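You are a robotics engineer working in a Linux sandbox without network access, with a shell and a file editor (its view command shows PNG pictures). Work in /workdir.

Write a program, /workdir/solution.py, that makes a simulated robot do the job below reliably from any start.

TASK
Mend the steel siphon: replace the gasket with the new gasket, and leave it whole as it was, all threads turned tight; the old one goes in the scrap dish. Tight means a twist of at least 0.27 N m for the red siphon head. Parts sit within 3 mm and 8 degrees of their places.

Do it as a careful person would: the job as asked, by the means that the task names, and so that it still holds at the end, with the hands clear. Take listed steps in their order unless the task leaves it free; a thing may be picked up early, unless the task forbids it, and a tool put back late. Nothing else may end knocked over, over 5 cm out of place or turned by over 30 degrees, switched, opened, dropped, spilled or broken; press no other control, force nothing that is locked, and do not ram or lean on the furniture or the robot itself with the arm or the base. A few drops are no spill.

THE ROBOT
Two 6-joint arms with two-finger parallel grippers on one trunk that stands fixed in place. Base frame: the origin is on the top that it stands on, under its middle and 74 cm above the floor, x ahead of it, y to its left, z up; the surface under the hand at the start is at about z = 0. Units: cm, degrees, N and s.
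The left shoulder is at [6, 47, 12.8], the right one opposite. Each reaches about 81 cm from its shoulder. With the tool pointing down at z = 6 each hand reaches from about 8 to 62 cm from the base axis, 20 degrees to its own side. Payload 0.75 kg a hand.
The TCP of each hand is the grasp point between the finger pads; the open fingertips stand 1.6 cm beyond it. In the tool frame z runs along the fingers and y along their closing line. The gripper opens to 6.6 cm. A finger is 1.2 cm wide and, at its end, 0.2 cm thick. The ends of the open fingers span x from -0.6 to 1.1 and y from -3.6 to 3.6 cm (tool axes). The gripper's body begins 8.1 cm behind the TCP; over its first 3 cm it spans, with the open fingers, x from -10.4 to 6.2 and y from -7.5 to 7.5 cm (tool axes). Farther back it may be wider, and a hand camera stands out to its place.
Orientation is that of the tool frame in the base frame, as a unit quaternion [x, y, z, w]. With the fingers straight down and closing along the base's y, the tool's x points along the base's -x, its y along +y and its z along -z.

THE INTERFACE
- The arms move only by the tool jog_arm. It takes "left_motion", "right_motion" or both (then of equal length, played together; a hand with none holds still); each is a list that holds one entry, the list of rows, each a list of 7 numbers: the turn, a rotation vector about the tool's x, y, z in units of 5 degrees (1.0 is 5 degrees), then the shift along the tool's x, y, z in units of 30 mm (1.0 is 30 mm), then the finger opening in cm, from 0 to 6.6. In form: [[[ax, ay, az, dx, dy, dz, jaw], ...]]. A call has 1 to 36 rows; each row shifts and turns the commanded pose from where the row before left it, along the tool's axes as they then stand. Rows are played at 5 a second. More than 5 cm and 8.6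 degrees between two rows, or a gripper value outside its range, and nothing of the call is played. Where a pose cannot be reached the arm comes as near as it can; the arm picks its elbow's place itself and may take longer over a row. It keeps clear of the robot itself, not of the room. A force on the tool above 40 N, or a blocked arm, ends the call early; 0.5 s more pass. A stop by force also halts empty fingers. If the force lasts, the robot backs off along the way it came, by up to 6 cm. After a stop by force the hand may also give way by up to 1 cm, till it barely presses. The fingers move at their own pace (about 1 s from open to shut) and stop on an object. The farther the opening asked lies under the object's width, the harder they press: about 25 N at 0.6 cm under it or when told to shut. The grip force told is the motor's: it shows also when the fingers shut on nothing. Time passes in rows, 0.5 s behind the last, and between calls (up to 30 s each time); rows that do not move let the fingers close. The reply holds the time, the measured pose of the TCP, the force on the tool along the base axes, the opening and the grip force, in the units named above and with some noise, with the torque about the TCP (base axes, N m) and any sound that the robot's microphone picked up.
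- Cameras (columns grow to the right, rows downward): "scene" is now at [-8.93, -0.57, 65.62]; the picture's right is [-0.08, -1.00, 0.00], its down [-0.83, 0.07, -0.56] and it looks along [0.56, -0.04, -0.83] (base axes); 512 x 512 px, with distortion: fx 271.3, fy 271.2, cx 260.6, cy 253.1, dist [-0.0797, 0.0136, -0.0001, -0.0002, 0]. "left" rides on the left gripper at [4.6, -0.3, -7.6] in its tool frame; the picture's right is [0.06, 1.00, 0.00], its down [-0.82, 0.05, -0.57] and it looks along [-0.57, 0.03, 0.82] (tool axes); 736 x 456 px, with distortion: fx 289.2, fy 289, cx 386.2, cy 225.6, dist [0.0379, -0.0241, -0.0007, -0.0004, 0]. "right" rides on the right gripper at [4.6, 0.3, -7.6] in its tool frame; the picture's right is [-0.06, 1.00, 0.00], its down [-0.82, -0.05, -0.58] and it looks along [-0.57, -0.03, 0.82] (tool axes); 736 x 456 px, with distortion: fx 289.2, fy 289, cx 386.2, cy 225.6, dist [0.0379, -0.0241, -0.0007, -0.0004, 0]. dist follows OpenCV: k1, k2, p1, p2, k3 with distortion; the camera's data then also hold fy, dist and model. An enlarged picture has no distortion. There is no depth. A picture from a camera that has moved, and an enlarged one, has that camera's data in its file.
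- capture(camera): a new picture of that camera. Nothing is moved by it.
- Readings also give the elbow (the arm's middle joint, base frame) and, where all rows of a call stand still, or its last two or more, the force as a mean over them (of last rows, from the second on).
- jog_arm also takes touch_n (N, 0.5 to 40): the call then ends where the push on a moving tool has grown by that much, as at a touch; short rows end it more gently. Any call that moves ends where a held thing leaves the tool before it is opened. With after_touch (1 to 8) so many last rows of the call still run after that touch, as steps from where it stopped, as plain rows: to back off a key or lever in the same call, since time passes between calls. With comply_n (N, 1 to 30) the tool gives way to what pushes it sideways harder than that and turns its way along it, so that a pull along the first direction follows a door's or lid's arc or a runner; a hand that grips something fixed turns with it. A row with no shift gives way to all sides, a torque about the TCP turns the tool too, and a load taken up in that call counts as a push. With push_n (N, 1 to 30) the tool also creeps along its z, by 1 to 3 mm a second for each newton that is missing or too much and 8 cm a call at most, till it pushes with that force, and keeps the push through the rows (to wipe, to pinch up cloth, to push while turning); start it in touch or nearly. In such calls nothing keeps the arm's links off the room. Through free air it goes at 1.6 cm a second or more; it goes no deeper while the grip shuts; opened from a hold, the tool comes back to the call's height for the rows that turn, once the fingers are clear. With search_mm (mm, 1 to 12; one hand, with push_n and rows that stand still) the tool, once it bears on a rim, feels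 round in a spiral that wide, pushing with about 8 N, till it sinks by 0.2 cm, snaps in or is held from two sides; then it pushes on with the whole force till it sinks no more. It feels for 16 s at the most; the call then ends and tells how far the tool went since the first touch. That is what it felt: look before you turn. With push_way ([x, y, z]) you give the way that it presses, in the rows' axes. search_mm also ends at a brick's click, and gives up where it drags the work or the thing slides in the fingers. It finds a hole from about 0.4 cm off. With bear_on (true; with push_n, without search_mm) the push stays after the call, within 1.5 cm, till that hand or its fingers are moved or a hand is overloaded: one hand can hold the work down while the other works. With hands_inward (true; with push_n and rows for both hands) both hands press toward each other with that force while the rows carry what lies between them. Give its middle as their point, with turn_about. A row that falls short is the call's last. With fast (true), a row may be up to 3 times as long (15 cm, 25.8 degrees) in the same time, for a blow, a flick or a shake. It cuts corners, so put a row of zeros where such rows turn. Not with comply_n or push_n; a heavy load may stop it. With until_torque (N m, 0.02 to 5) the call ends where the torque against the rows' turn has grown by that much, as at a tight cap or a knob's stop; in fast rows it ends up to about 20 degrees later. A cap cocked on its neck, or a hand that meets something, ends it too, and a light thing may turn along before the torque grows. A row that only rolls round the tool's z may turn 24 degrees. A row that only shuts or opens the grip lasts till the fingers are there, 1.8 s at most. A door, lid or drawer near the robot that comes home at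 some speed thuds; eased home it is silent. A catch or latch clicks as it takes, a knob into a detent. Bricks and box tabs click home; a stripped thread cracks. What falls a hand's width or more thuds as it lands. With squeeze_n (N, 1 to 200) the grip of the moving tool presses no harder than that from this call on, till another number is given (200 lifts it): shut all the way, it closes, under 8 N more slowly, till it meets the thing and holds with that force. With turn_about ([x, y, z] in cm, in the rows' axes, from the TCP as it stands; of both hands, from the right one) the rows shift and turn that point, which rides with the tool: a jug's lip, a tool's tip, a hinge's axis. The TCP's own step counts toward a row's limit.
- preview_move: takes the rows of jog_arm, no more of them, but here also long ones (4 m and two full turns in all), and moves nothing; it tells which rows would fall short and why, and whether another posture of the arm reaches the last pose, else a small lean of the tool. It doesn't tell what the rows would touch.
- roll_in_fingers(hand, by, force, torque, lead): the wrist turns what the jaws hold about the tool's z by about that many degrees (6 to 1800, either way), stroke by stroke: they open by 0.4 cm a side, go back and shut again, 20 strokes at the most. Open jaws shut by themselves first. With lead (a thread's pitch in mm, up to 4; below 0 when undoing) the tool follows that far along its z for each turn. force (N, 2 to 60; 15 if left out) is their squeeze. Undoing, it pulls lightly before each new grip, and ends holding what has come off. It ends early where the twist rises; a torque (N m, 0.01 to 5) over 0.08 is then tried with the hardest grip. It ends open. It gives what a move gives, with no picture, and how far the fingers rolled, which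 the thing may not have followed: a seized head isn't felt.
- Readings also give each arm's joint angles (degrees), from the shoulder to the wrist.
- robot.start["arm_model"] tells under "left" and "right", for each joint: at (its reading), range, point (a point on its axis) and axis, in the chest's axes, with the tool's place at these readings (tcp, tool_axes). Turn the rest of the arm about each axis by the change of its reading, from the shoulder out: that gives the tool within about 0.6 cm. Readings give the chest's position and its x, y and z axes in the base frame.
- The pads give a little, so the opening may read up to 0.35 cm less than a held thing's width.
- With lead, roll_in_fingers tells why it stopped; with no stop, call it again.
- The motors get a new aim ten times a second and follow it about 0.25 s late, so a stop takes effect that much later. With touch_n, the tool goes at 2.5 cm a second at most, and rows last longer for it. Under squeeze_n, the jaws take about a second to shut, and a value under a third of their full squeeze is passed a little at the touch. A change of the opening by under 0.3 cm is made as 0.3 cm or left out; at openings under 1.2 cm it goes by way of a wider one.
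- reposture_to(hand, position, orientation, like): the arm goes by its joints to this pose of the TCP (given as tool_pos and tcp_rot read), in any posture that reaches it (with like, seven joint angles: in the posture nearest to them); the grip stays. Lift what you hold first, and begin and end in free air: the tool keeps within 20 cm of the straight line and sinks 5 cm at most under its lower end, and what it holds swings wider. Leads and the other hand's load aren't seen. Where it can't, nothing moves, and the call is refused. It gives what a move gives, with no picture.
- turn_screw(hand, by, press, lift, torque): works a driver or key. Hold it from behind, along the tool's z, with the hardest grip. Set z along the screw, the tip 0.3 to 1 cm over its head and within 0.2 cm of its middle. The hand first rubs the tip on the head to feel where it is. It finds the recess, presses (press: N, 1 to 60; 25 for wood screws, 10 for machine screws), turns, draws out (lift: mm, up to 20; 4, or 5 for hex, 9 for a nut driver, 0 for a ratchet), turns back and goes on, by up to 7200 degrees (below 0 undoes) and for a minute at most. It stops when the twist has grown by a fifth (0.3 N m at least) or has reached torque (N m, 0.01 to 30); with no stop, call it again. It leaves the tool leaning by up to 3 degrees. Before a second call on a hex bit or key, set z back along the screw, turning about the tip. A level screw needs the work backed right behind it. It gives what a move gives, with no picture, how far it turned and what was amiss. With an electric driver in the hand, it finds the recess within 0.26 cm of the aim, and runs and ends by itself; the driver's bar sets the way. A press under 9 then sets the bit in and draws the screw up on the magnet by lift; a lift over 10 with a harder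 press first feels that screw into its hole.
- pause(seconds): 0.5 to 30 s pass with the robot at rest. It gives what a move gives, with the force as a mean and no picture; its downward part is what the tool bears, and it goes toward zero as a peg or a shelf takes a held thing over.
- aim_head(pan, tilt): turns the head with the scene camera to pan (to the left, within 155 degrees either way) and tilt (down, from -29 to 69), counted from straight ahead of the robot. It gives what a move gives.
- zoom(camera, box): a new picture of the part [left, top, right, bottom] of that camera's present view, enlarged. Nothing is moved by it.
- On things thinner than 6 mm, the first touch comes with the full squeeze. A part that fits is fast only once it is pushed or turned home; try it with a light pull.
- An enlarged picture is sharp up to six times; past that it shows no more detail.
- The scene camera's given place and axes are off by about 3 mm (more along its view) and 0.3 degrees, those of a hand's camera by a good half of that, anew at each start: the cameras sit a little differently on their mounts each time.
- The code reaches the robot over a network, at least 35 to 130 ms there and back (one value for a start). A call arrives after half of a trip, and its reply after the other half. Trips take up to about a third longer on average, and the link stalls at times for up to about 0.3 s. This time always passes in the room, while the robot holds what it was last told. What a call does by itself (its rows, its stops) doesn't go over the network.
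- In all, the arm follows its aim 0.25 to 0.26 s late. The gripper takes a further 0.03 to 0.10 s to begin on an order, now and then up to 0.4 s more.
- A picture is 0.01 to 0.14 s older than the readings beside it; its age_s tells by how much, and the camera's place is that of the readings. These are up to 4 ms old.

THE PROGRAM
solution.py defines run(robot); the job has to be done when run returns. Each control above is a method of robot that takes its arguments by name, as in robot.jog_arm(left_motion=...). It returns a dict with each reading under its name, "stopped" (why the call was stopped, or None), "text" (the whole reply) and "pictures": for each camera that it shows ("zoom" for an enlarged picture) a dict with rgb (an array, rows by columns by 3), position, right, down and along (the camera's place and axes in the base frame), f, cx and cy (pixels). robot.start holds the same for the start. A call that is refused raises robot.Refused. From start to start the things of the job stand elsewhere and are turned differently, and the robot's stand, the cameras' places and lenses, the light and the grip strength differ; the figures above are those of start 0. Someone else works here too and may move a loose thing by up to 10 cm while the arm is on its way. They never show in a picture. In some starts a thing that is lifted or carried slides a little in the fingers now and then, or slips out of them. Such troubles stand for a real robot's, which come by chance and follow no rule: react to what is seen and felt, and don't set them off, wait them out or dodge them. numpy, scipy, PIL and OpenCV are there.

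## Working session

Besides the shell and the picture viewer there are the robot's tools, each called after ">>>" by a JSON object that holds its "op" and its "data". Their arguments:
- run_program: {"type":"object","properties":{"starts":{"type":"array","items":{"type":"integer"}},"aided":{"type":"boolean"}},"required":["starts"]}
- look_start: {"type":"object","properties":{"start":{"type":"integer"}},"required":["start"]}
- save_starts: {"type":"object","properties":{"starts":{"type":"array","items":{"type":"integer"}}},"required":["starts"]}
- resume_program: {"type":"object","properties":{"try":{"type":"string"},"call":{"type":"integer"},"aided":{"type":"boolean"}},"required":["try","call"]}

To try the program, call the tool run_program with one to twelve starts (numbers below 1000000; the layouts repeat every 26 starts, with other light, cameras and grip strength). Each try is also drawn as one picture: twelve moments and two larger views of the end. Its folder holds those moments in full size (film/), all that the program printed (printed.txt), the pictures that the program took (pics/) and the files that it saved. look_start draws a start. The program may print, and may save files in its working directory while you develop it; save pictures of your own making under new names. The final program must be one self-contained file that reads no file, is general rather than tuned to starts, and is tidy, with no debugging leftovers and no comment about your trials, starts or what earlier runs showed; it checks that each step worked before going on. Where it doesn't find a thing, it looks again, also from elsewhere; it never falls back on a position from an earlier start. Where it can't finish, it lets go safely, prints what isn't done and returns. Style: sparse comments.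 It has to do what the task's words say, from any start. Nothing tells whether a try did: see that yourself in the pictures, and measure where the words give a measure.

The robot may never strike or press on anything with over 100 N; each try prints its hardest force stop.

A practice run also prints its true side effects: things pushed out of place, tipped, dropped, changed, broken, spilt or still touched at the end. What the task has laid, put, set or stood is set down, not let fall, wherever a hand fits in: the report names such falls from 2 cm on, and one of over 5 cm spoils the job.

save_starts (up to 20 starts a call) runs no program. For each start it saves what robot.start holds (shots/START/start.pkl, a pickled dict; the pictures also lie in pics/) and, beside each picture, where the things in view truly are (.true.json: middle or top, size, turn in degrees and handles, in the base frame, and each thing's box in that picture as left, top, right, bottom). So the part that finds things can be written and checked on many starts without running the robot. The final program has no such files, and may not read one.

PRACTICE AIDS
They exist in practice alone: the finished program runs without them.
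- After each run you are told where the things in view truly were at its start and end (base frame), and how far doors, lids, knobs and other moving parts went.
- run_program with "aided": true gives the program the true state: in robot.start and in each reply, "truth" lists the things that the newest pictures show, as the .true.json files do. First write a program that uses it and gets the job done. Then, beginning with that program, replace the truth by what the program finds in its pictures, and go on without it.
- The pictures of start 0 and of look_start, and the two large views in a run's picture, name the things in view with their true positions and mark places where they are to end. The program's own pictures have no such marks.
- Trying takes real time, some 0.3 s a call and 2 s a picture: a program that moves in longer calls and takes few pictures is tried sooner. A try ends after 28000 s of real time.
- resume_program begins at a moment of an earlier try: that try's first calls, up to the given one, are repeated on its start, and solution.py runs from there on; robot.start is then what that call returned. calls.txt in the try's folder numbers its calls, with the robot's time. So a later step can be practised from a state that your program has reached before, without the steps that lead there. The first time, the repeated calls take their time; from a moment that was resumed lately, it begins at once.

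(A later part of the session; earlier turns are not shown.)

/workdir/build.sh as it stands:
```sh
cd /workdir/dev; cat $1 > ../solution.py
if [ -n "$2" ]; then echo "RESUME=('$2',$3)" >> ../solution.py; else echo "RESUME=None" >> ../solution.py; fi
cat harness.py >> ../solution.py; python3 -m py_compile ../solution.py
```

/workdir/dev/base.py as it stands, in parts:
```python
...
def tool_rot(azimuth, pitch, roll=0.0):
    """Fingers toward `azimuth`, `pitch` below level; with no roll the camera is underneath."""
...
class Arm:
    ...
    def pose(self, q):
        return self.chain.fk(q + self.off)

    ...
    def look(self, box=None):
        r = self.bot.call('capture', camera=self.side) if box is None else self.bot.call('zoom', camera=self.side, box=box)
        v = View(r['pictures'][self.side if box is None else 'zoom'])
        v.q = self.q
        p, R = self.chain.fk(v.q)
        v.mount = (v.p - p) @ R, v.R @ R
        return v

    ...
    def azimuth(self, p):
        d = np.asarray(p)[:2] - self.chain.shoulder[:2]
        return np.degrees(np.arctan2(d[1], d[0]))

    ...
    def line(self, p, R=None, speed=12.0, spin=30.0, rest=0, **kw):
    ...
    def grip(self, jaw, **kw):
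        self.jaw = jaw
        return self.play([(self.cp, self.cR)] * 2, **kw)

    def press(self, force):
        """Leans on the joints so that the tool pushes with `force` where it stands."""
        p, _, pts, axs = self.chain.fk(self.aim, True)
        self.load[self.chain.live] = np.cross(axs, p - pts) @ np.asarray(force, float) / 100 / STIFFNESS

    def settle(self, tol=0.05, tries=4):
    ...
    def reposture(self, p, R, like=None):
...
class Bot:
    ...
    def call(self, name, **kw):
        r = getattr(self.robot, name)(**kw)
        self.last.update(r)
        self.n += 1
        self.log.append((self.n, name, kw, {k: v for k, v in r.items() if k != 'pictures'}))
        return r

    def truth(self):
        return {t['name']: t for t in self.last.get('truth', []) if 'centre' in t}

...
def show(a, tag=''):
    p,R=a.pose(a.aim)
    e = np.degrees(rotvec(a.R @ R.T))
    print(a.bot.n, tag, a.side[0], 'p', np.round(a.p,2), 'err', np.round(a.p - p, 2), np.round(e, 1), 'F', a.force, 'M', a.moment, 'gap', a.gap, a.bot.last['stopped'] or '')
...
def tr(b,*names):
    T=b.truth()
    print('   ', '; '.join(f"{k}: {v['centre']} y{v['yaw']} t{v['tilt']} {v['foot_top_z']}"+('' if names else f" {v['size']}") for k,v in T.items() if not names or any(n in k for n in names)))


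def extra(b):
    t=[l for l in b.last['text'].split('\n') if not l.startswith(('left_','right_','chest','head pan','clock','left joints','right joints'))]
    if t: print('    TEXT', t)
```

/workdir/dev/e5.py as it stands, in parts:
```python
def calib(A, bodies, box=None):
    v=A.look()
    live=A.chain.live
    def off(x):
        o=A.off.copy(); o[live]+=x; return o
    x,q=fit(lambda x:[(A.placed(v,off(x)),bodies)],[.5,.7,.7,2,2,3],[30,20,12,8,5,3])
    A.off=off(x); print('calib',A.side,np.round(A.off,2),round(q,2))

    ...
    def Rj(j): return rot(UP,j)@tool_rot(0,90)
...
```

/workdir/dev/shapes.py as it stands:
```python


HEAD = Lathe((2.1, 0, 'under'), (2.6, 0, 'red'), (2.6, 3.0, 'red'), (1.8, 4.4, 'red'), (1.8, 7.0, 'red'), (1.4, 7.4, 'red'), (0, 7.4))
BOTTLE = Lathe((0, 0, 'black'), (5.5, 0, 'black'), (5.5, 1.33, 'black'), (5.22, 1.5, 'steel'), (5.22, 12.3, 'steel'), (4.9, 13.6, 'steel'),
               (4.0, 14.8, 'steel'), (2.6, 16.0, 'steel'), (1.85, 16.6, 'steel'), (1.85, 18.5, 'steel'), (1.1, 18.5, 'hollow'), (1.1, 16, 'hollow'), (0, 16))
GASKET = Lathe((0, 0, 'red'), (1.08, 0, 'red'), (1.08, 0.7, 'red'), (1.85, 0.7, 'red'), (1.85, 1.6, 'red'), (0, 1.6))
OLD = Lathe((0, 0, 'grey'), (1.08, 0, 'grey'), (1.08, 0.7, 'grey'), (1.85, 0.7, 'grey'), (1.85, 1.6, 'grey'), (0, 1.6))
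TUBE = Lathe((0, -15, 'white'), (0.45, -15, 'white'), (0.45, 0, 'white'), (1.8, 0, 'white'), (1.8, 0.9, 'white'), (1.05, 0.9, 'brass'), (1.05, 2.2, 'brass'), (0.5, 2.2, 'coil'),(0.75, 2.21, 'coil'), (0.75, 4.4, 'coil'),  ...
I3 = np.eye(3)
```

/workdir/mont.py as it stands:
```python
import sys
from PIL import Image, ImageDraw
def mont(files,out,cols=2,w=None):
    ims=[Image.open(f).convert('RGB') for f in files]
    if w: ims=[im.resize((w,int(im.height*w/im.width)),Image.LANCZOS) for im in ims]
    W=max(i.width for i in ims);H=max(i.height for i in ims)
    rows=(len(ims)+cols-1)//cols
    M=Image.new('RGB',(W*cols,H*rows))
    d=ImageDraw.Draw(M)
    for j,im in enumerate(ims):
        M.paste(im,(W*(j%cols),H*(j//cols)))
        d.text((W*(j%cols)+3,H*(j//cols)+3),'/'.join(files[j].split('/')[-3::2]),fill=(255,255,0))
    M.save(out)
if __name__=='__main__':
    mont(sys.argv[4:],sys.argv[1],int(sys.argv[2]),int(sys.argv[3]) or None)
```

View /tmp/m.png

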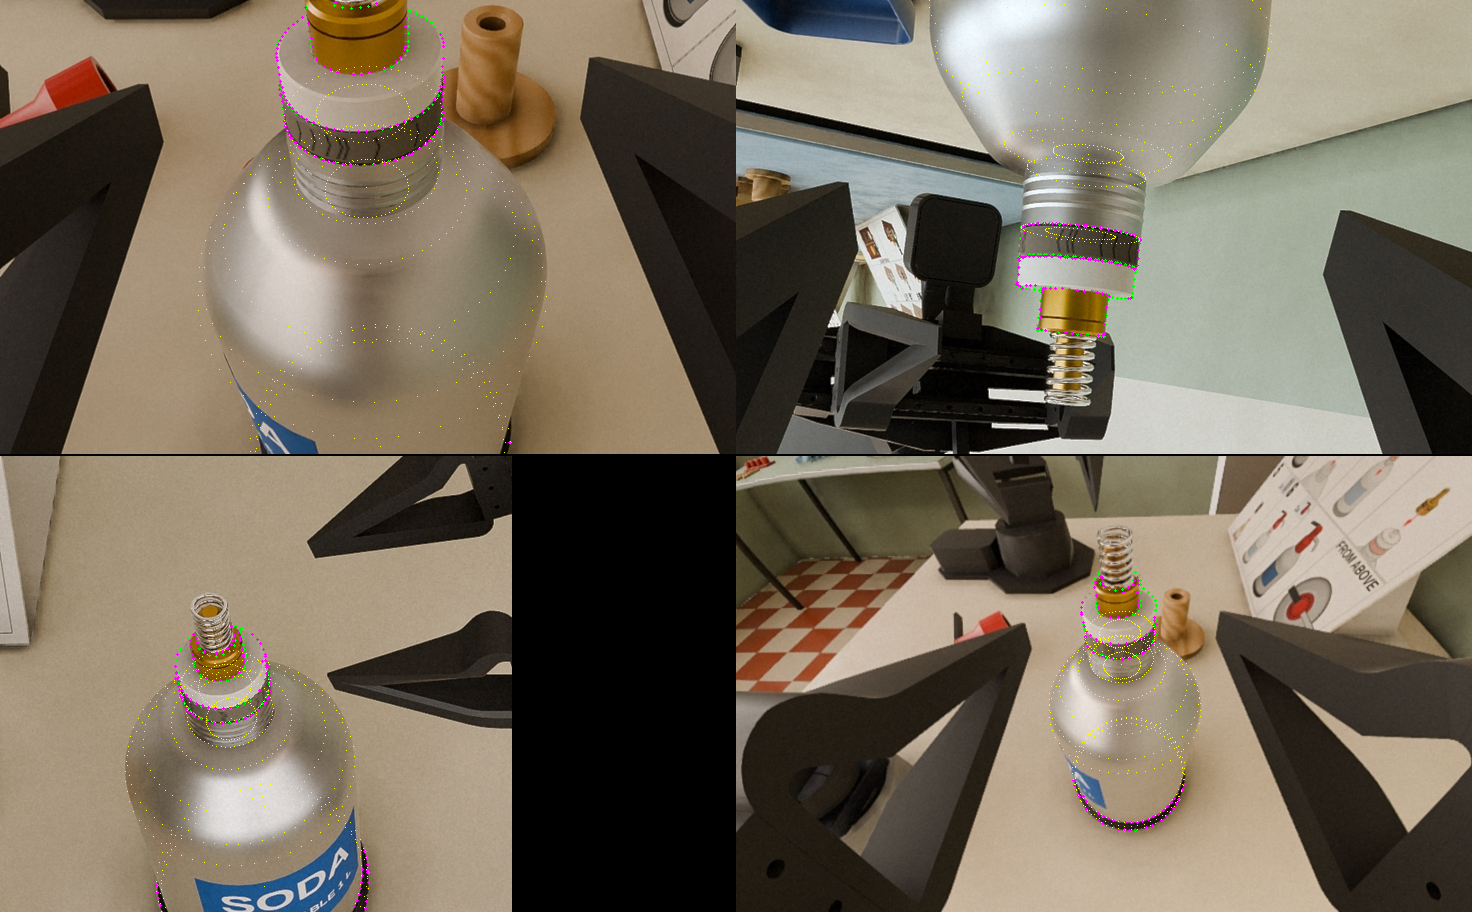

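```bash
cd /workdir; cp dev/e3.py dev/e5.py; sed -i 's/^    bodies=\[(HEAD.*/&\n    import builtins; _p=builtins.print; builtins.print=lambda *a,**k: _p(*a,**k) if b.n>101 else None/' dev/e5.py; cat >> dev/e5.py <<'E'
    H=np.array([8,16,0.])
    L.line(H+[0,0,28],Rj(0)); L.line(H+[0,0,6],Rj(0)); 
    for z in (4,3.3,2.9,2.5,2.2):
        L.line(H+[0,0,z],speed=3,rest=1); show(L,'down'); tr(b,'head')
    L.grip(6.6); L.line(H+[0,0,20]); L.look(); tr(b,'head')
    al=L.azimuth(B)
    L.reposture(B-tool_rot(al,0)[:,2]*14+[0,0,22],tool_rot(al,35))
    Rt=tool_rot(az+25,15,180); d=Rt[:,2]
    bodies=[(BOTTLE,B,I3),(OLD,B+[0,0,17.8],I3),(TUBE,B+[0,0,19.4],I3)]
    Rr.reposture(B-d*8+[0,0,22],Rt,like=[58,10,0,100,-80,-35,-110]); Rr.line(B-d*6+[0,0,20.3],Rt); Rr.settle(); calib(Rr,bodies)
    Rr.line(B-d*4+[0,0,20.3],Rt); Rr.settle(); calib(Rr,bodies)
    Rr.line(B-d*0.5+[0,0,20.3],Rt,speed=4); Rr.settle(); show(Rr)
    Rr.look(); L.look([300,90,480,270])
    print('MARK',b.n)
    Rr.grip(0); show(Rr); L.look([300,90,480,270]); Rr.look()
    for z in (1,3,8,13,16.5):
        Rr.line(B-d*0.5+[0,0,20.3+z],Rt,speed=4); show(Rr); tr(b,'tube','gasket','valve','bottle')
        if z in (3,16.5): Rr.look(); L.look()
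    Rr.look([326,210,446,330]); L.look([300,90,480,270]); b.call('zoom',camera='scene',box=[180,180,280,280])
    print('MARK',b.n)
E
./build.sh "base.py vis.py shapes.py e5.py" 017_start0 100 && echo ok
```

```text
ok
```

>>> {"op": "resume_program", "data": {"try": "017_start0", "call": 100, "aided": true}}

```text
start 0: the program ran to its end; ended at 233 s after 49 calls; force stops 0; side effects: soda tube is still touched; picture: runs/020_start0/film.png
truly, at the start (base frame, cm): new gasket middle [18.1, 18.8, 0.8], turned 129.0 degrees; red siphon head middle [25.6, 4.5, 21.1], turned -90.0 degrees; scrap dish top [19.2, -22.6, 0.4], turned -63.0 degrees; steel siphon bottle middle [25.6, 5.0, 9.3], turned -90.0 degrees; tube stand middle [30.6, 25.0, 3.8], turned -90.0 degrees; leaflet middle [52.9, 38.8, 13.3], turned -93.0 degrees; scrap dish middle [19.2, -22.6, 1.3], turned -63.0 degrees
truly, at the end (base frame, cm): new gasket middle [18.1, 18.8, 0.8], turned 129.0 degrees; white dip tube middle [25.1, 4.7, 28.8], turned -66.0 degrees; brass valve middle [25.1, 4.8, 37.9], turned -66.0 degrees; valve spring middle [25.2, 4.8, 38.7], turned -66.0 degrees; red siphon head middle [8.0, 15.2, 3.8], turned 3.0 degrees; gasket middle [25.2, 4.7, 18.6], turned -66.0 degrees; scrap dish top [19.2, -22.6, 0.4], turned -63.0 degrees; steel siphon bottle middle [25.2, 4.7, 9.3], turned -66.0 degrees; tube stand middle [30.6, 25.0, 3.8], turned -90.0 degrees; leaflet middle [52.9, 38.8, 13.3], turned -93.0 degrees; scrap dish middle [19.2, -22.6, 1.3], turned -63.0 degrees
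1 -0.37] [-0.6 -0.1  0. ] F [-0.3  0.6 -5.9] M [ 0.08 -0.01  0.08] gap 3.44 
    new gasket: [18.1, 18.8, 0.8] y129.0 t0 [0.0, 1.6]; white dip tube: [25.3, 4.7, 13.4] y-67.0 t0 [5.1, 21.8]; brass valve: [25.3, 4.8, 22.6] y-67.0 t0 [21.0, 24.2]; valve spring: [25.3, 4.8, 23.4] y-67.0 t0 [22.3, 24.5]; gasket: [25.2, 4.7, 18.6] y-66.0 t0 [17.8, 19.4]; steel siphon bottle: [25.2, 4.7, 9.3] y-66.0 t0 [0.0, 18.5]; tube stand: [30.6, 25.0, 3.8] y-90.0 t0 [0.0, 7.5]
139  r p [25.34  4.25 23.11] err [ 0.    0.03 -0.31] [-0.6  0.  -0.1] F [ 0.6  0.  -5.7] M [0.06 0.03 0.09] gap 3.44 
    new gasket: [18.1, 18.8, 0.8] y129.0 t0 [0.0, 1.6]; white dip tube: [25.2, 4.7, 15.5] y-67.0 t0 [7.1, 23.8]; brass valve: [25.2, 4.8, 24.6] y-67.0 t0 [23.0, 26.2]; valve spring: [25.3, 4.8, 25.4] y-67.0 t0 [24.3, 26.5]; gasket: [25.2, 4.7, 18.6] y-66.0 t0 [17.8, 19.4]; steel siphon bottle: [25.2, 4.7, 9.3] y-66.0 t0 [0.0, 18.5]; tube stand: [30.6, 25.0, 3.8] y-90.0 t0 [0.0, 7.5]
142  r p [25.29  4.27 28.16] err [-0.05  0.05 -0.27] [-0.2 -0.   0. ] F [ 0.   1.7 -5.3] M [ 0.   -0.07 -0.1 ] gap 3.44 
    new gasket: [18.1, 18.8, 0.8] y129.0 t0 [0.0, 1.6]; white dip tube: [25.1, 4.7, 20.4] y-67.0 t0 [12.0, 28.8]; brass valve: [25.2, 4.8, 29.6] y-66.0 t0 [28.0, 31.2]; valve spring: [25.2, 4.8, 30.4] y-66.0 t0 [29.3, 31.5]; gasket: [25.2, 4.7, 18.6] y-66.0 t0 [17.8, 19.4]; steel siphon bottle: [25.2, 4.7, 9.3] y-66.0 t0 [0.0, 18.5]; tube stand: [30.6, 25.0, 3.8] y-90.0 t0 [0.0, 7.5]
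143  r p [25.28  4.24 33.  ] err [-0.06  0.03 -0.43] [-0.4 -0.1  0. ] F [-0.2 -0.2 -6.2] M [ 0.12 -0.12 -0.09] gap 3.44 
    new gasket: [18.1, 18.8, 0.8] y129.0 t0 [0.0, 1.6]; white dip tube: [25.1, 4.7, 25.2] y-66.0 t0 [16.8, 33.5]; brass valve: [25.1, 4.7, 34.3] y-66.0 t0 [32.7, 35.9]; valve spring: [25.2, 4.7, 35.1] y-66.0 t0 [34.0, 36.2]; gasket: [25.2, 4.7, 18.6] y-66.0 t0 [17.8, 19.4]; steel siphon bottle: [25.2, 4.7, 9.3] y-66.0 t0 [0.0, 18.5]; tube stand: [30.6, 25.0, 3.8] y-90.0 t0 [0.0, 7.5]
144  r p [25.35  4.32 36.66] err [ 0.01  0.1  -0.27] [-0.4  0.   0.1] F [ 0.8  0.5 -4.6] M [ 0.04 -0.05 -0.08] gap 3.44 
    new gasket: [18.1, 18.8, 0.8] y129.0 t0 [0.0, 1.6]; white dip tube: [25.1, 4.7, 28.7] y-66.0 t0 [20.4, 37.1]; brass valve: [25.1, 4.8, 37.9] y-66.0 t0 [36.3, 39.5]; valve spring: [25.2, 4.8, 38.7] y-66.0 t0 [37.6, 39.8]; gasket: [25.2, 4.7, 18.6] y-66.0 t0 [17.8, 19.4]; steel siphon bottle: [25.2, 4.7, 9.3] y-66.0 t0 [0.0, 18.5]; tube stand: [30.6, 25.0, 3.8] y-90.0 t0 [0.0, 7.5]
MARK 149
```

```bash
cd /workdir; head -22 runs/020_start0/printed.txt | cut -c1-170; ls runs/020_start0/pics/*.png | xargs -n1 basename | tr '\n' ' '; python3 mont.py /tmp/m.png 3 560 $(ls runs/020_start0/pics/*.png | tail -11)
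```

```text
    new gasket: [18.1, 18.8, 0.8] y129.0 t0 [0.0, 1.6] [3.7, 3.7, 1.6]; white dip tube: [25.2, 4.7, 12.8] y-67.0 t0 [4.4, 21.1] [3.6, 3.6, 16.7]; brass valve: [25.2, 4.7,
106 down l p [ 7.73 15.83  4.  ] err [-0.27 -0.17 -0.  ] [-0.2  0.3 -0.4] F [ 0.  -1.1  2. ] M [ 0.13 -0.03  0.01] gap 5.13 
    red siphon head: [8.0, 15.3, 4.9] y2.0 t1 [1.0, 8.8]
107 down l p [ 7.74 15.83  3.3 ] err [-0.26 -0.17 -0.  ] [-0.3  0.2 -0.3] F [-0.4 -1.2  1.9] M [ 0.1  -0.04 -0.01] gap 5.13 
    red siphon head: [8.0, 15.3, 4.2] y2.0 t1 [0.3, 8.1]
108 down l p [ 7.75 15.83  2.92] err [-0.25 -0.17  0.02] [-0.2  0.3 -0.3] F [-0.3 -1.8  3.6] M [ 0.15 -0.16  0.03] gap 5.13 
    red siphon head: [8.0, 15.3, 3.8] y2.0 t1 [-0.1, 7.7]
109 down l p [ 7.73 15.81  2.87] err [-0.27 -0.19  0.37] [-0.4  0.3 -0.3] F [-0.5  2.  15.9] M [ 0.33  0.04 -0.04] gap 5.13 
    red siphon head: [8.0, 15.3, 3.8] y3.0 t0 [0.0, 7.6]
110 down l p [ 7.7  15.72  2.76] err [-0.3  -0.28  0.56] [-0.8  0.3 -0.3] F [-1.1  2.5 17. ] M [ 0.34  0.02 -0.03] gap 5.15 
    red siphon head: [8.0, 15.2, 3.8] y3.0 t0 [0.0, 7.6]
    red siphon head: [8.0, 15.2, 3.8] y3.0 t0 [0.0, 7.6]
calib right [ 0.38 -0.66  0.    0.3   0.1  -0.52  0.86] 0.72
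calib right [ 0.63 -0.28  0.    0.11 -0.03 -0.18  0.82] 0.77
132  r p [25.35  4.24 20.39] err [ 0.02  0.02 -0.04] [-0.  -0.3 -0.1] F [ 3.7  7.3 -2.1] M [ 0.01 -0.04 -0.1 ] gap 6.61 
MARK 134
135  r p [25.28  4.26 20.4 ] err [-0.05  0.04 -0.03] [-0.  -0.1  0. ] F [ 4.1  4.9 -0.2] M [-0.05  0.01 -0.06] gap 3.44 
138  r p [25.34  4.22 21.06] err [-0.    0.01 -0.37] [-0.6 -0.1  0. ] F [-0.3  0.6 -5.9] M [ 0.08 -0.01  0.08] gap 3.44 
    new gasket: [18.1, 18.8, 0.8] y129.0 t0 [0.0, 1.6]; white dip tube: [25.3, 4.7, 13.4] y-67.0 t0 [5.1, 21.8]; brass valve: [25.3, 4.8, 22.6] y-67.0 t0 [21.0, 24.2]; va
139  r p [25.34  4.25 23.11] err [ 0.    0.03 -0.31] [-0.6  0.  -0.1] F [ 0.6  0.  -5.7] M [0.06 0.03 0.09] gap 3.44 
    new gasket: [18.1, 18.8, 0.8] y129.0 t0 [0.0, 1.6]; white dip tube: [25.2, 4.7, 15.5] y-67.0 t0 [7.1, 23.8]; brass valve: [25.2, 4.8, 24.6] y-67.0 t0 [23.0, 26.2]; va
142  r p [25.29  4.27 28.16] err [-0.05  0.05 -0.27] [-0.2 -0.   0. ] F [ 0.   1.7 -5.3] M [ 0.   -0.07 -0.1 ] gap 3.44 
130_right.png 131_zoom.png 132_zoom.png 143_left.png 152_right.png 159_right.png 165_right.png 166_zoom.png 168_zoom.png 169_right.png 172_right.png 173_left.png 178_right.png 179_left.png 180_zoom.png 181_zoom.png 182_zoom.png 
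```

View /tmp/m.png

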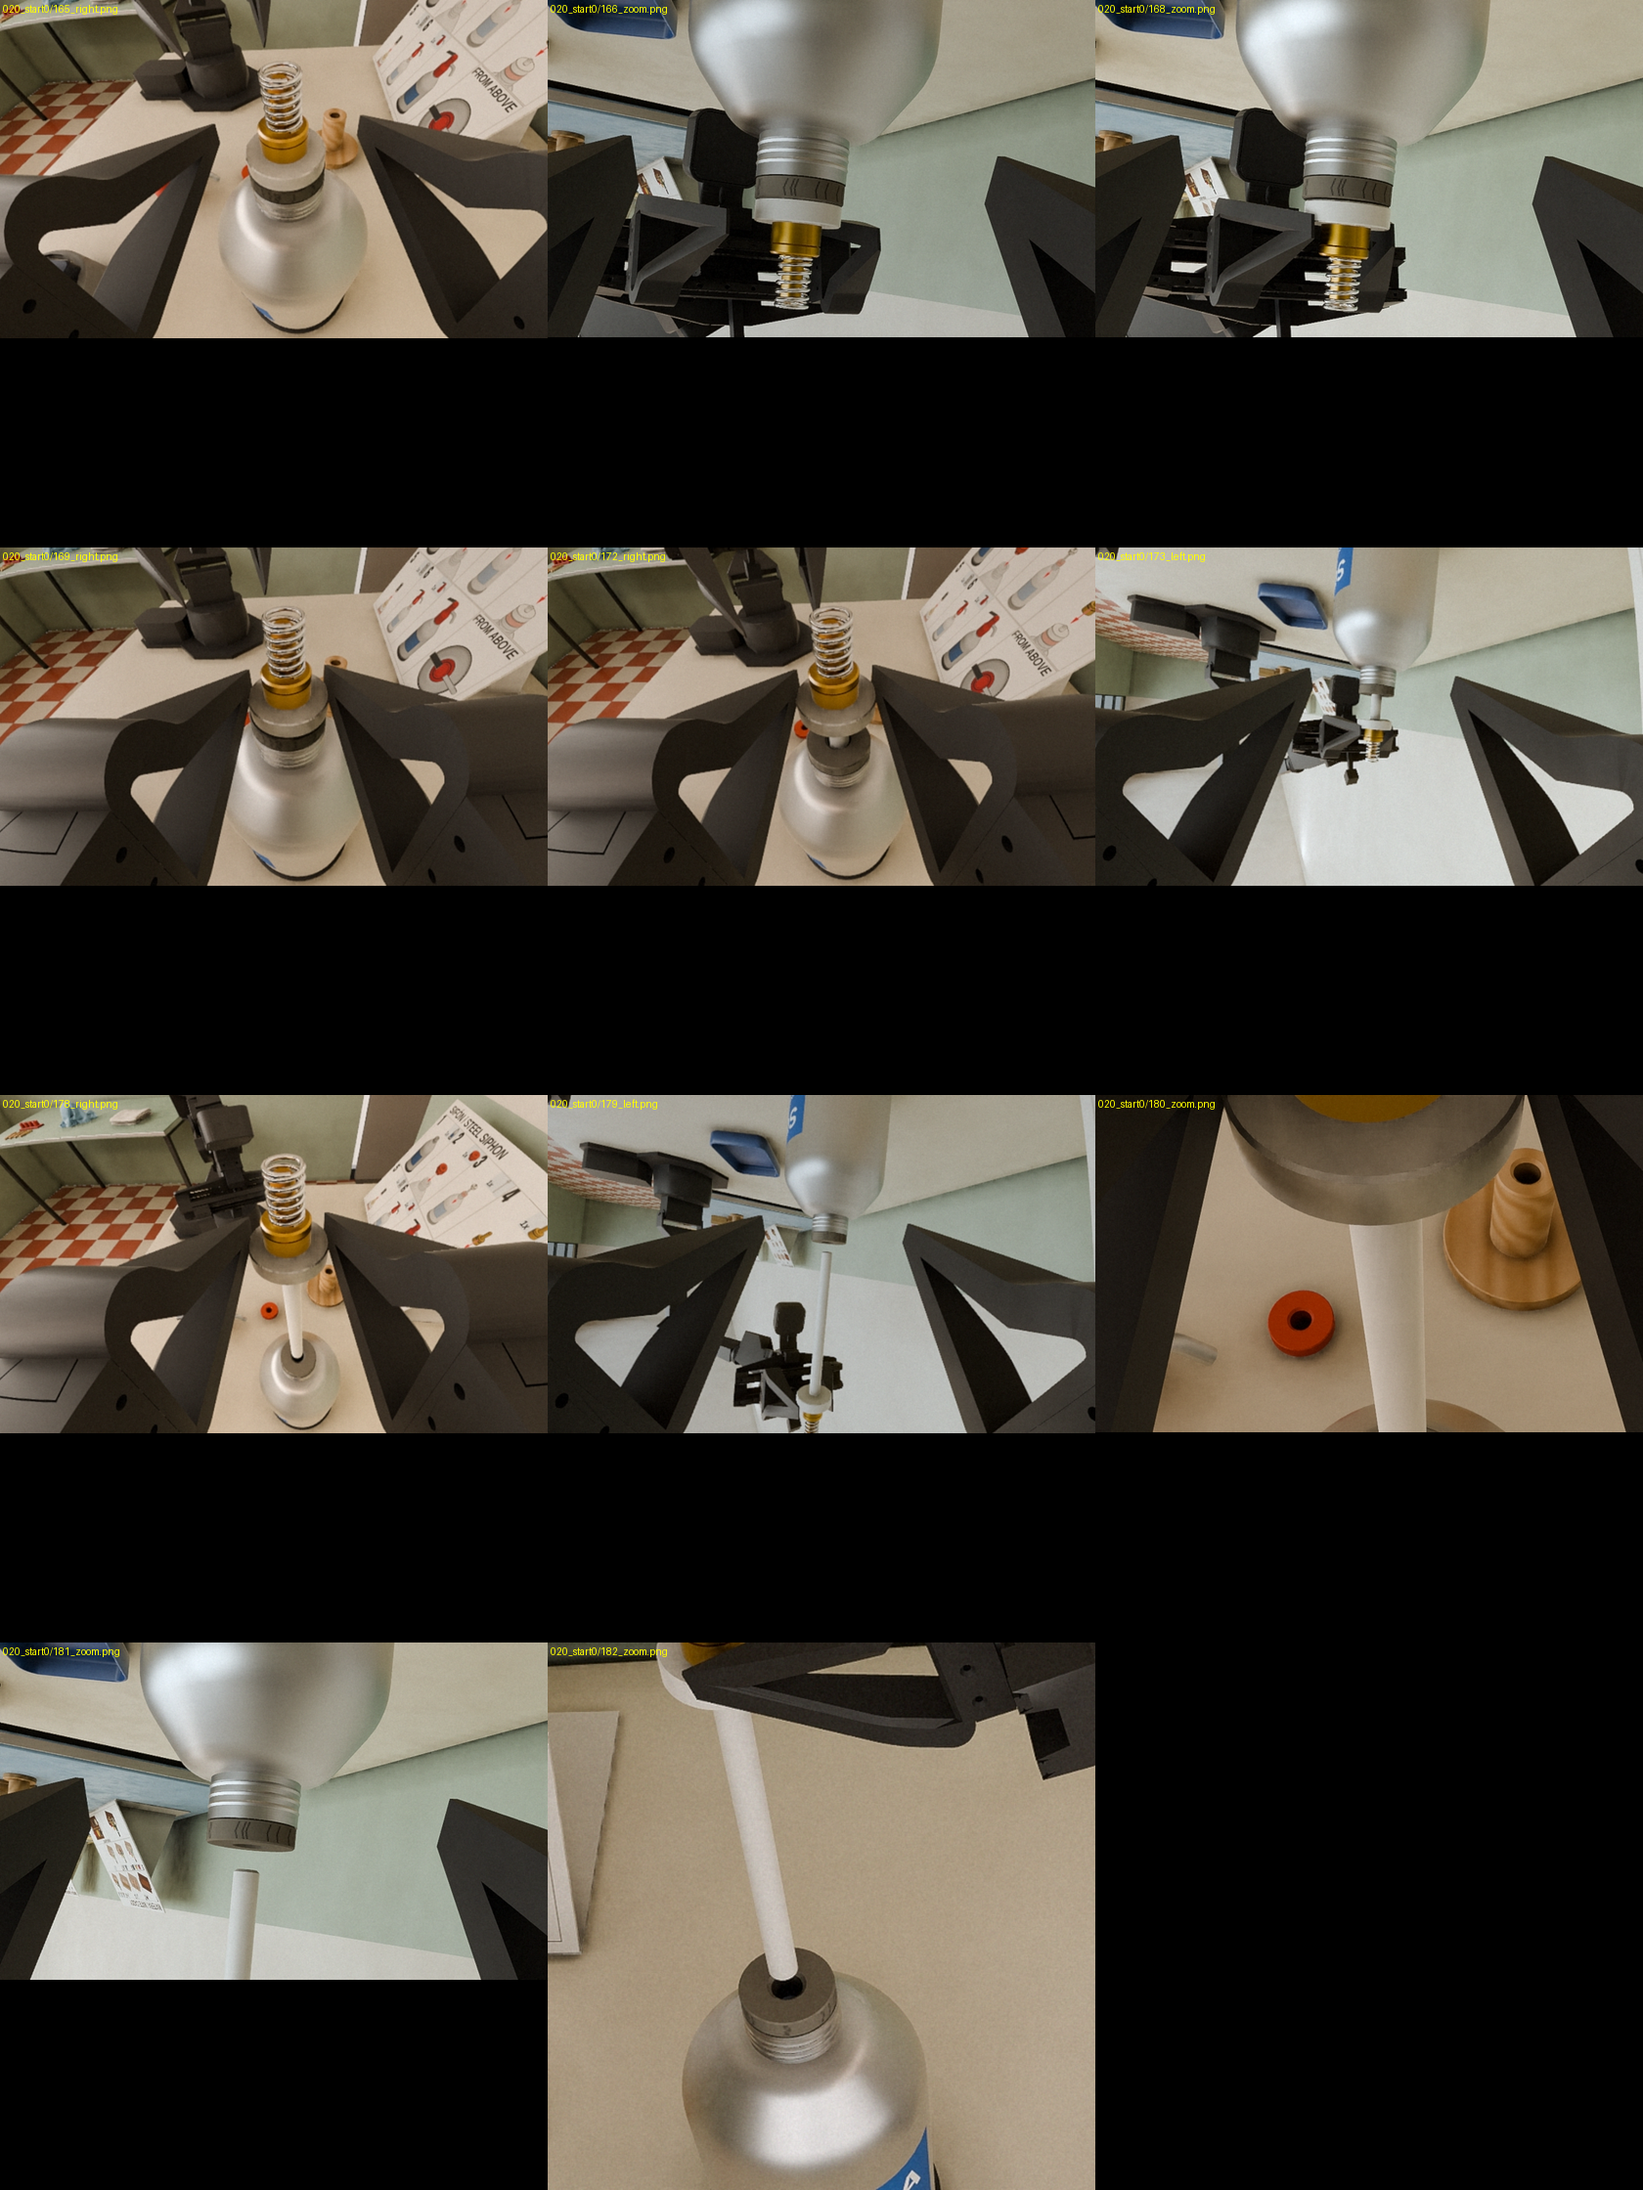

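```bash
cd /workdir; cat > mont.py <<'E'
import sys
from PIL import Image, ImageDraw
out,cols,W=sys.argv[1],int(sys.argv[2]),int(sys.argv[3]); H=int(W*0.62)
fs=sys.argv[4:]
M=Image.new('RGB',(cols*W,H*((len(fs)+cols-1)//cols)))
for i,f in enumerate(fs):
    im=Image.open(f).convert('RGB'); s=min(W/im.width,H/im.height); im=im.resize((int(im.width*s),int(im.height*s)),Image.LANCZOS)
    ImageDraw.Draw(im).text((2,2),f.split('/')[-1],fill=(255,255,0)); M.paste(im,(W*(i%cols),H*(i//cols)))
M.save(out)
E
sed -i 's/b.n>101/b.n>149/' dev/e5.py; cat >> dev/e5.py <<'E'
    top=Rr.pose(Rr.aim)[0]
    Rr.line(top+[0,0,1],Rt); Rr.line(top+[0,-20,1],Rt,speed=6); show(Rr)
    L.reposture(B+[0,6,28],Rj(0)); L.line(B+[0,0,25],Rj(0)); L.settle()
    bodies=[(BOTTLE,B,I3),(OLD,B+[0,0,17.8],I3)]
    calib(L,bodies); L.line(B+[0,0,23],Rj(0)); L.settle(); calib(L,bodies)
    L.line(B+[0,0,20.4],speed=4); L.settle(); show(L); L.look()
    print('MARK',b.n)
    L.grip(0); show(L); L.look(); b.call('zoom',camera='scene',box=[190,210,280,300])
    for z in (20.7,21,21.5,23):
        L.line(B+[0,0,z],speed=2,rest=2); show(L); tr(b,'gasket','bottle')
        if b.truth()['steel siphon bottle']['foot_top_z'][0]>0.3: return
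    L.look();  b.call('zoom',camera='scene',box=[190,210,280,300])
    print('MARK',b.n)
    P=np.array([18,28,0.])
    L.line(P+[0,0,23]);L.line(P+[0,0,4]); 
    for z in (2.9,2.6,2.3): L.line(P+[0,0,z],speed=2,rest=2); show(L)
    L.grip(6.6); L.line(P+[0,0,8]); L.line(G+[0,0,8]); L.settle(); calib(L,[(GASKET,G,I3)]); tr(b,'gasket')
    L.line(G+[0,0,2.6],speed=4); L.settle(); L.grip(0); show(L); L.look()
    L.line(G+[0,0,24]); L.line(B+[0,0,23]); L.settle(); calib(L,[(BOTTLE,B,I3)]); L.line(B+[0,0,22]); L.settle(); L.look(); b.call('zoom',camera='scene',box=[190,210,280,300]); tr(b,'gasket')
    print('MARK',b.n)
    for z in (21.2,20.8,20.4,20.1,19.8):
        L.line(B+[0,0,z],speed=2,rest=2); show(L); tr(b,'new gasket','bottle')
    L.grip(6.6); L.line(B+[0,0,24]); L.look(); b.call('zoom',camera='scene',box=[190,210,280,300]); tr(b,'gasket')
    print('MARK',b.n)
E
./build.sh "base.py vis.py shapes.py e5.py" 020_start0 149 && echo ok
```

```text
ok
```

>>> {"op": "resume_program", "data": {"try": "020_start0", "call": 149, "aided": true}}

```text
start 0: the program ran to its end; ended at 304 s after 65 calls; force stops 0; side effects: soda tube is still touched; picture: runs/021_start0/film.png
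truly, at the start (base frame, cm): new gasket middle [18.1, 18.8, 0.8], turned 129.0 degrees; red siphon head middle [25.6, 4.5, 21.1], turned -90.0 degrees; scrap dish top [19.2, -22.6, 0.4], turned -63.0 degrees; steel siphon bottle middle [25.6, 5.0, 9.3], turned -90.0 degrees; tube stand middle [30.6, 25.0, 3.8], turned -90.0 degrees; leaflet middle [52.9, 38.8, 13.3], turned -93.0 degrees; scrap dish middle [19.2, -22.6, 1.3], turned -63.0 degrees
truly, at the end (base frame, cm): new gasket middle [25.2, 4.6, 19.0], turned 130.0 degrees; white dip tube middle [24.7, -15.4, 30.2], turned -67.0 degrees; brass valve middle [24.7, -15.5, 39.3], turned -66.0 degrees; valve spring middle [24.7, -15.6, 40.1], turned -66.0 degrees; red siphon head middle [8.0, 15.2, 3.8], turned 3.0 degrees; gasket middle [18.1, 27.6, 0.8], turned -66.0 degrees; scrap dish top [19.2, -22.6, 0.4], turned -63.0 degrees; steel siphon bottle middle [25.2, 4.7, 9.3], turned -67.0 degrees; tube stand middle [30.6, 25.0, 3.8], turned -90.0 degrees; scrap dish middle [19.2, -22.6, 1.3], turned -63.0 degrees
67.0 t1 [17.8, 19.5]; steel siphon bottle: [25.2, 4.7, 9.3] y-67.0 t0 [0.0, 18.5]
169  l p [25.38  4.66 22.77] err [ 0.09 -0.04 -0.23] [0.1 0.2 0.2] F [-3.4  8.5 -5.3] M [-0.06 -0.12  0.05] gap 2.92 
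    new gasket: [18.1, 18.8, 0.8] y129.0 t0 [0.0, 1.6]; gasket: [25.3, 4.5, 21.0] y-67.0 t0 [20.1, 21.8]; steel siphon bottle: [25.2, 4.7, 9.3] y-67.0 t0 [0.0, 18.5]
MARK 171
174  l p [18.07 27.97  2.91] err [ 0.07 -0.03  0.01] [-0.2  0.   0.3] F [ 2.2 -0.6  3. ] M [ 0.07  0.07 -0.02] gap 2.92 
175  l p [18.07 27.99  2.59] err [ 0.07 -0.01 -0.01] [-0.1 -0.1  0.4] F [ 1.6 -1.5  3.6] M [0.04 0.09 0.02] gap 2.92 
176  l p [18.08 27.97  2.55] err [ 0.08 -0.03  0.25] [-0.1 -0.1  0.4] F [-0.6  2.7 14.1] M [ 0.15  0.18 -0.03] gap 2.93 
calib left [ 0.67 -0.54  0.    1.02 -0.03 -1.03  4.37] 1.0
    new gasket: [18.1, 18.8, 0.8] y129.0 t0 [0.0, 1.6]; gasket: [18.1, 27.6, 0.8] y-66.0 t0 [0.0, 1.6]
190  l p [18.09 18.86  2.66] err [-0.01  0.06  0.05] [ 0.   0.1 -0. ] F [ 1.9 -3.8 -0.7] M [-0.02  0.02 -0.07] gap 2.86 
calib left [ 0.67 -0.54  0.    1.02 -0.03 -1.03  4.37] 0.0
    new gasket: [25.2, 4.5, 20.1] y130.0 t0 [19.3, 20.9]; gasket: [18.1, 27.6, 0.8] y-66.0 t0 [0.0, 1.6]
MARK 205
206  l p [25.18  4.62 21.21] err [-0.12 -0.08  0.01] [ 0.   0.2 -0. ] F [  4.4 -11.9   3.2] M [0.11 0.03 0.03] gap 2.86 
    new gasket: [25.2, 4.5, 19.3] y130.0 t0 [18.5, 20.1]; steel siphon bottle: [25.2, 4.7, 9.3] y-67.0 t0 [0.0, 18.5]
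207  l p [25.19  4.63 21.08] err [-0.11 -0.07  0.28] [-0.3  0.  -0. ] F [  4.5 -10.6   4.9] M [ 0.1  -0.02  0.01] gap 2.86 
    new gasket: [25.2, 4.6, 19.2] y130.0 t0 [18.3, 20.0]; steel siphon bottle: [25.2, 4.7, 9.3] y-67.0 t0 [0.0, 18.5]
208  l p [25.14  4.66 20.92] err [-0.16 -0.04  0.52] [-0.6  0.  -0. ] F [ 3.  -9.9  6.4] M [ 0.12 -0.02  0.02] gap 2.86 
    new gasket: [25.2, 4.6, 19.0] y130.0 t1 [18.2, 19.8]; steel siphon bottle: [25.2, 4.7, 9.3] y-67.0 t0 [0.0, 18.5]
209  l p [25.14  4.66 20.91] err [-0.16 -0.04  0.81] [-0.9 -0.2 -0. ] F [ 4.1 -7.9  8.7] M [0.11 0.03 0.01] gap 2.84 
    new gasket: [25.2, 4.6, 19.0] y130.0 t1 [18.1, 19.8]; steel siphon bottle: [25.2, 4.7, 9.3] y-67.0 t0 [0.0, 18.5]
210  l p [25.12  4.67 20.88] err [-0.18 -0.03  1.08] [-1.2 -0.3 -0. ] F [ 3.6 -7.6  9.5] M [ 0.15 -0.02  0.04] gap 2.83 
    new gasket: [25.2, 4.6, 18.9] y130.0 t1 [18.1, 19.8]; steel siphon bottle: [25.2, 4.7, 9.3] y-67.0 t0 [0.0, 18.5]
    new gasket: [25.2, 4.6, 19.0] y130.0 t2 [18.1, 19.8]; gasket: [18.1, 27.6, 0.8] y-66.0 t0 [0.0, 1.6]
MARK 214
```

```bash
cd /workdir; head -16 runs/021_start0/printed.txt | cut -c1-230; python3 mont.py /tmp/m.png 3 520 $(ls runs/021_start0/pics/*.png | tail -12)
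```

```text
151  r p [ 25.19 -15.77  37.87] err [-0.15  0.01 -0.05] [-0.2  0.   0.3] F [4.9 4.9 2.3] M [-0.12  0.01 -0.08] gap 3.44 
calib left [ 0.58 -0.2   0.    1.38 -0.63 -1.32  4.31] 0.93
calib left [ 0.63 -0.25  0.    1.28 -0.69 -1.28  4.32] 0.96
161  l p [25.3   4.68 20.43] err [-0.   -0.02  0.03] [-0.1 -0.2 -0. ] F [  4.9 -11.6   4.1] M [ 0.09  0.02 -0.04] gap 6.61 
MARK 162
163  l p [25.29  4.84 20.42] err [-0.01  0.14  0.02] [0.2 0.2 0.1] F [ 3.6 -7.8  3.6] M [-0.03  0.01  0.07] gap 2.9 
166  l p [25.28  4.87 20.43] err [-0.02  0.17 -0.27] [0.5 0.4 0.2] F [ -5.   10.5 -12.8] M [-0.09 -0.09  0.04] gap 2.9 
    new gasket: [18.1, 18.8, 0.8] y129.0 t0 [0.0, 1.6]; gasket: [25.2, 4.7, 18.6] y-67.0 t1 [17.8, 19.4]; steel siphon bottle: [25.2, 4.7, 9.3] y-67.0 t0 [0.0, 18.5]
167  l p [25.29  4.84 20.43] err [-0.01  0.14 -0.57] [0.6 0.3 0. ] F [ -6.3  11.4 -11.2] M [-0.11 -0.16  0.07] gap 2.92 
    new gasket: [18.1, 18.8, 0.8] y129.0 t0 [0.0, 1.6]; gasket: [25.2, 4.7, 18.6] y-67.0 t1 [17.8, 19.4]; steel siphon bottle: [25.2, 4.7, 9.3] y-67.0 t0 [0.0, 18.5]
168  l p [25.31  4.81 20.45] err [ 0.01  0.11 -1.05] [1.2 0.7 0.2] F [ -7.   12.4 -13.2] M [-0.03 -0.07  0.05] gap 2.92 
    new gasket: [18.1, 18.8, 0.8] y129.0 t0 [0.0, 1.6]; gasket: [25.2, 4.7, 18.6] y-67.0 t1 [17.8, 19.5]; steel siphon bottle: [25.2, 4.7, 9.3] y-67.0 t0 [0.0, 18.5]
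169  l p [25.38  4.66 22.77] err [ 0.09 -0.04 -0.23] [0.1 0.2 0.2] F [-3.4  8.5 -5.3] M [-0.06 -0.12  0.05] gap 2.92 
    new gasket: [18.1, 18.8, 0.8] y129.0 t0 [0.0, 1.6]; gasket: [25.3, 4.5, 21.0] y-67.0 t0 [20.1, 21.8]; steel siphon bottle: [25.2, 4.7, 9.3] y-67.0 t0 [0.0, 18.5]
MARK 171
174  l p [18.07 27.97  2.91] err [ 0.07 -0.03  0.01] [-0.2  0.   0.3] F [ 2.2 -0.6  3. ] M [ 0.07  0.07 -0.02] gap 2.92 
```

View /tmp/m.png

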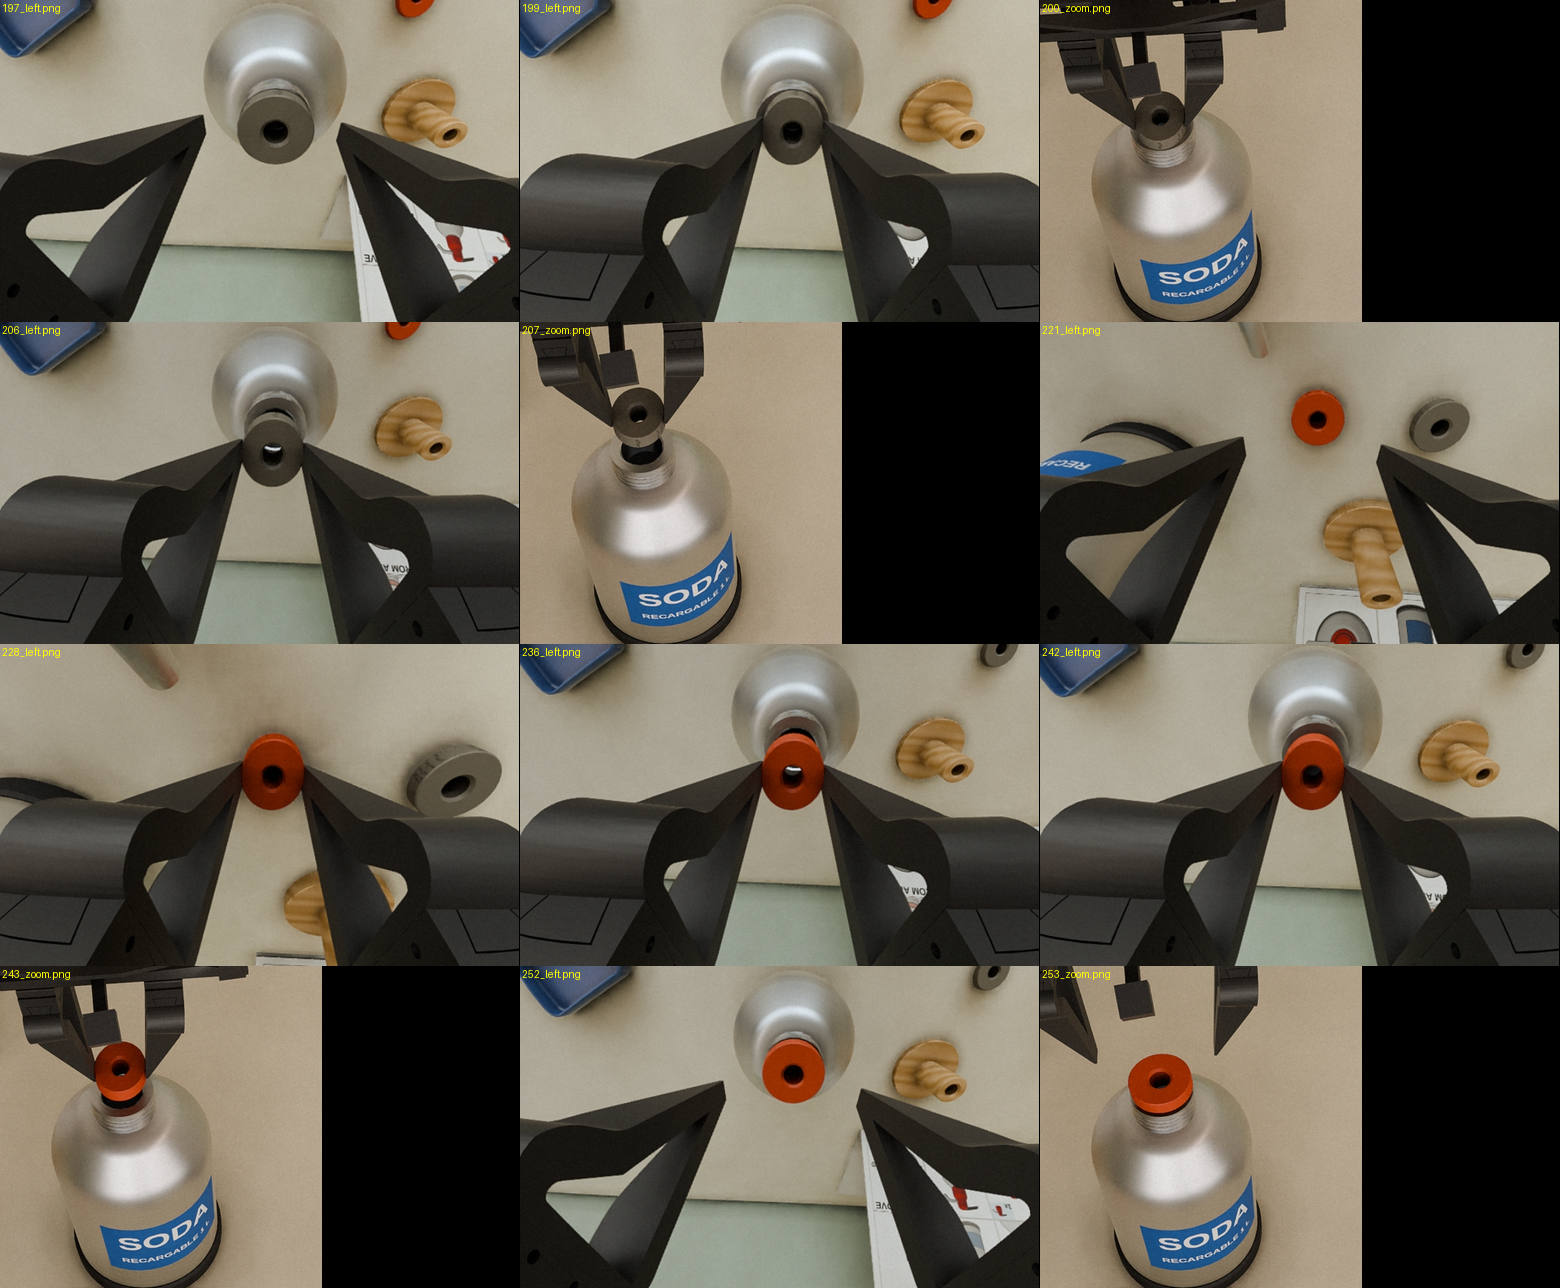

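```bash
cd /workdir
python3 - <<'E'
s=open('/workdir/dev/e5.py').read()
a=s.index("    L.grip(0); show(L); L.look(); b.call('zoom',camera='scene',box=[190,210,280,300])")
open('/workdir/dev/e6.py','w').write(s[:a].replace('b.n>149','b.n>162')+'''
    def st(t):
        L.look(); T=b.truth(); g=T['gasket']; o=T['steel siphon bottle']
        print(b.n,t,np.round(L.p,2),L.force,L.gap,g['centre'],g['foot_top_z'],g['tilt'],o['foot_top_z'],o['tilt']); extra(b); return g['foot_top_z'][0]
    L.grip(0,squeeze_n=12); st('grip')
    for f in (3,5,7,9,11,13,15,18):
        L.press([0,0,f]); L.line(B+[0,0,20.5],rest=2)
        if st(f)>18.4: break
    L.press([0,0,0]); L.line(B+[0,0,21.3],rest=2); st('hover')
    for f in (0,3,5,7,9,11,13,16,20,25):
        L.press([0,0,-f]); L.line(B+[0,0,20.4],speed=2,rest=2)
        if st(-f)<17.85: break
    L.press([0,0,0]); L.line(B+[0,0,20.4],rest=2); L.grip(6.6); st('open')
    L.line(B+[0,0,18.9]); L.grip(0,squeeze_n=200)
    L.press([0,0,8])
    for z in (19.5,20,20.5,21,21.5,21,20.5,20,19.5,19,18.9):
        L.line(B+[0,0,z],speed=2,rest=2); print(z,np.round(L.p,2),L.force,b.truth()['steel siphon bottle']['foot_top_z'])
    L.press([0,0,0]); L.line(B+[0,0,18.9]); L.grip(6.6)
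    for z in (19.5,20,20.5,21,21.5,21,20.5,20):
        L.line(B+[0,0,z],speed=2,rest=2); print(z,np.round(L.p,2),L.force)
''')
E
./build.sh "base.py vis.py shapes.py e6.py" 021_start0 162 && echo ok
```

```text
ok
```

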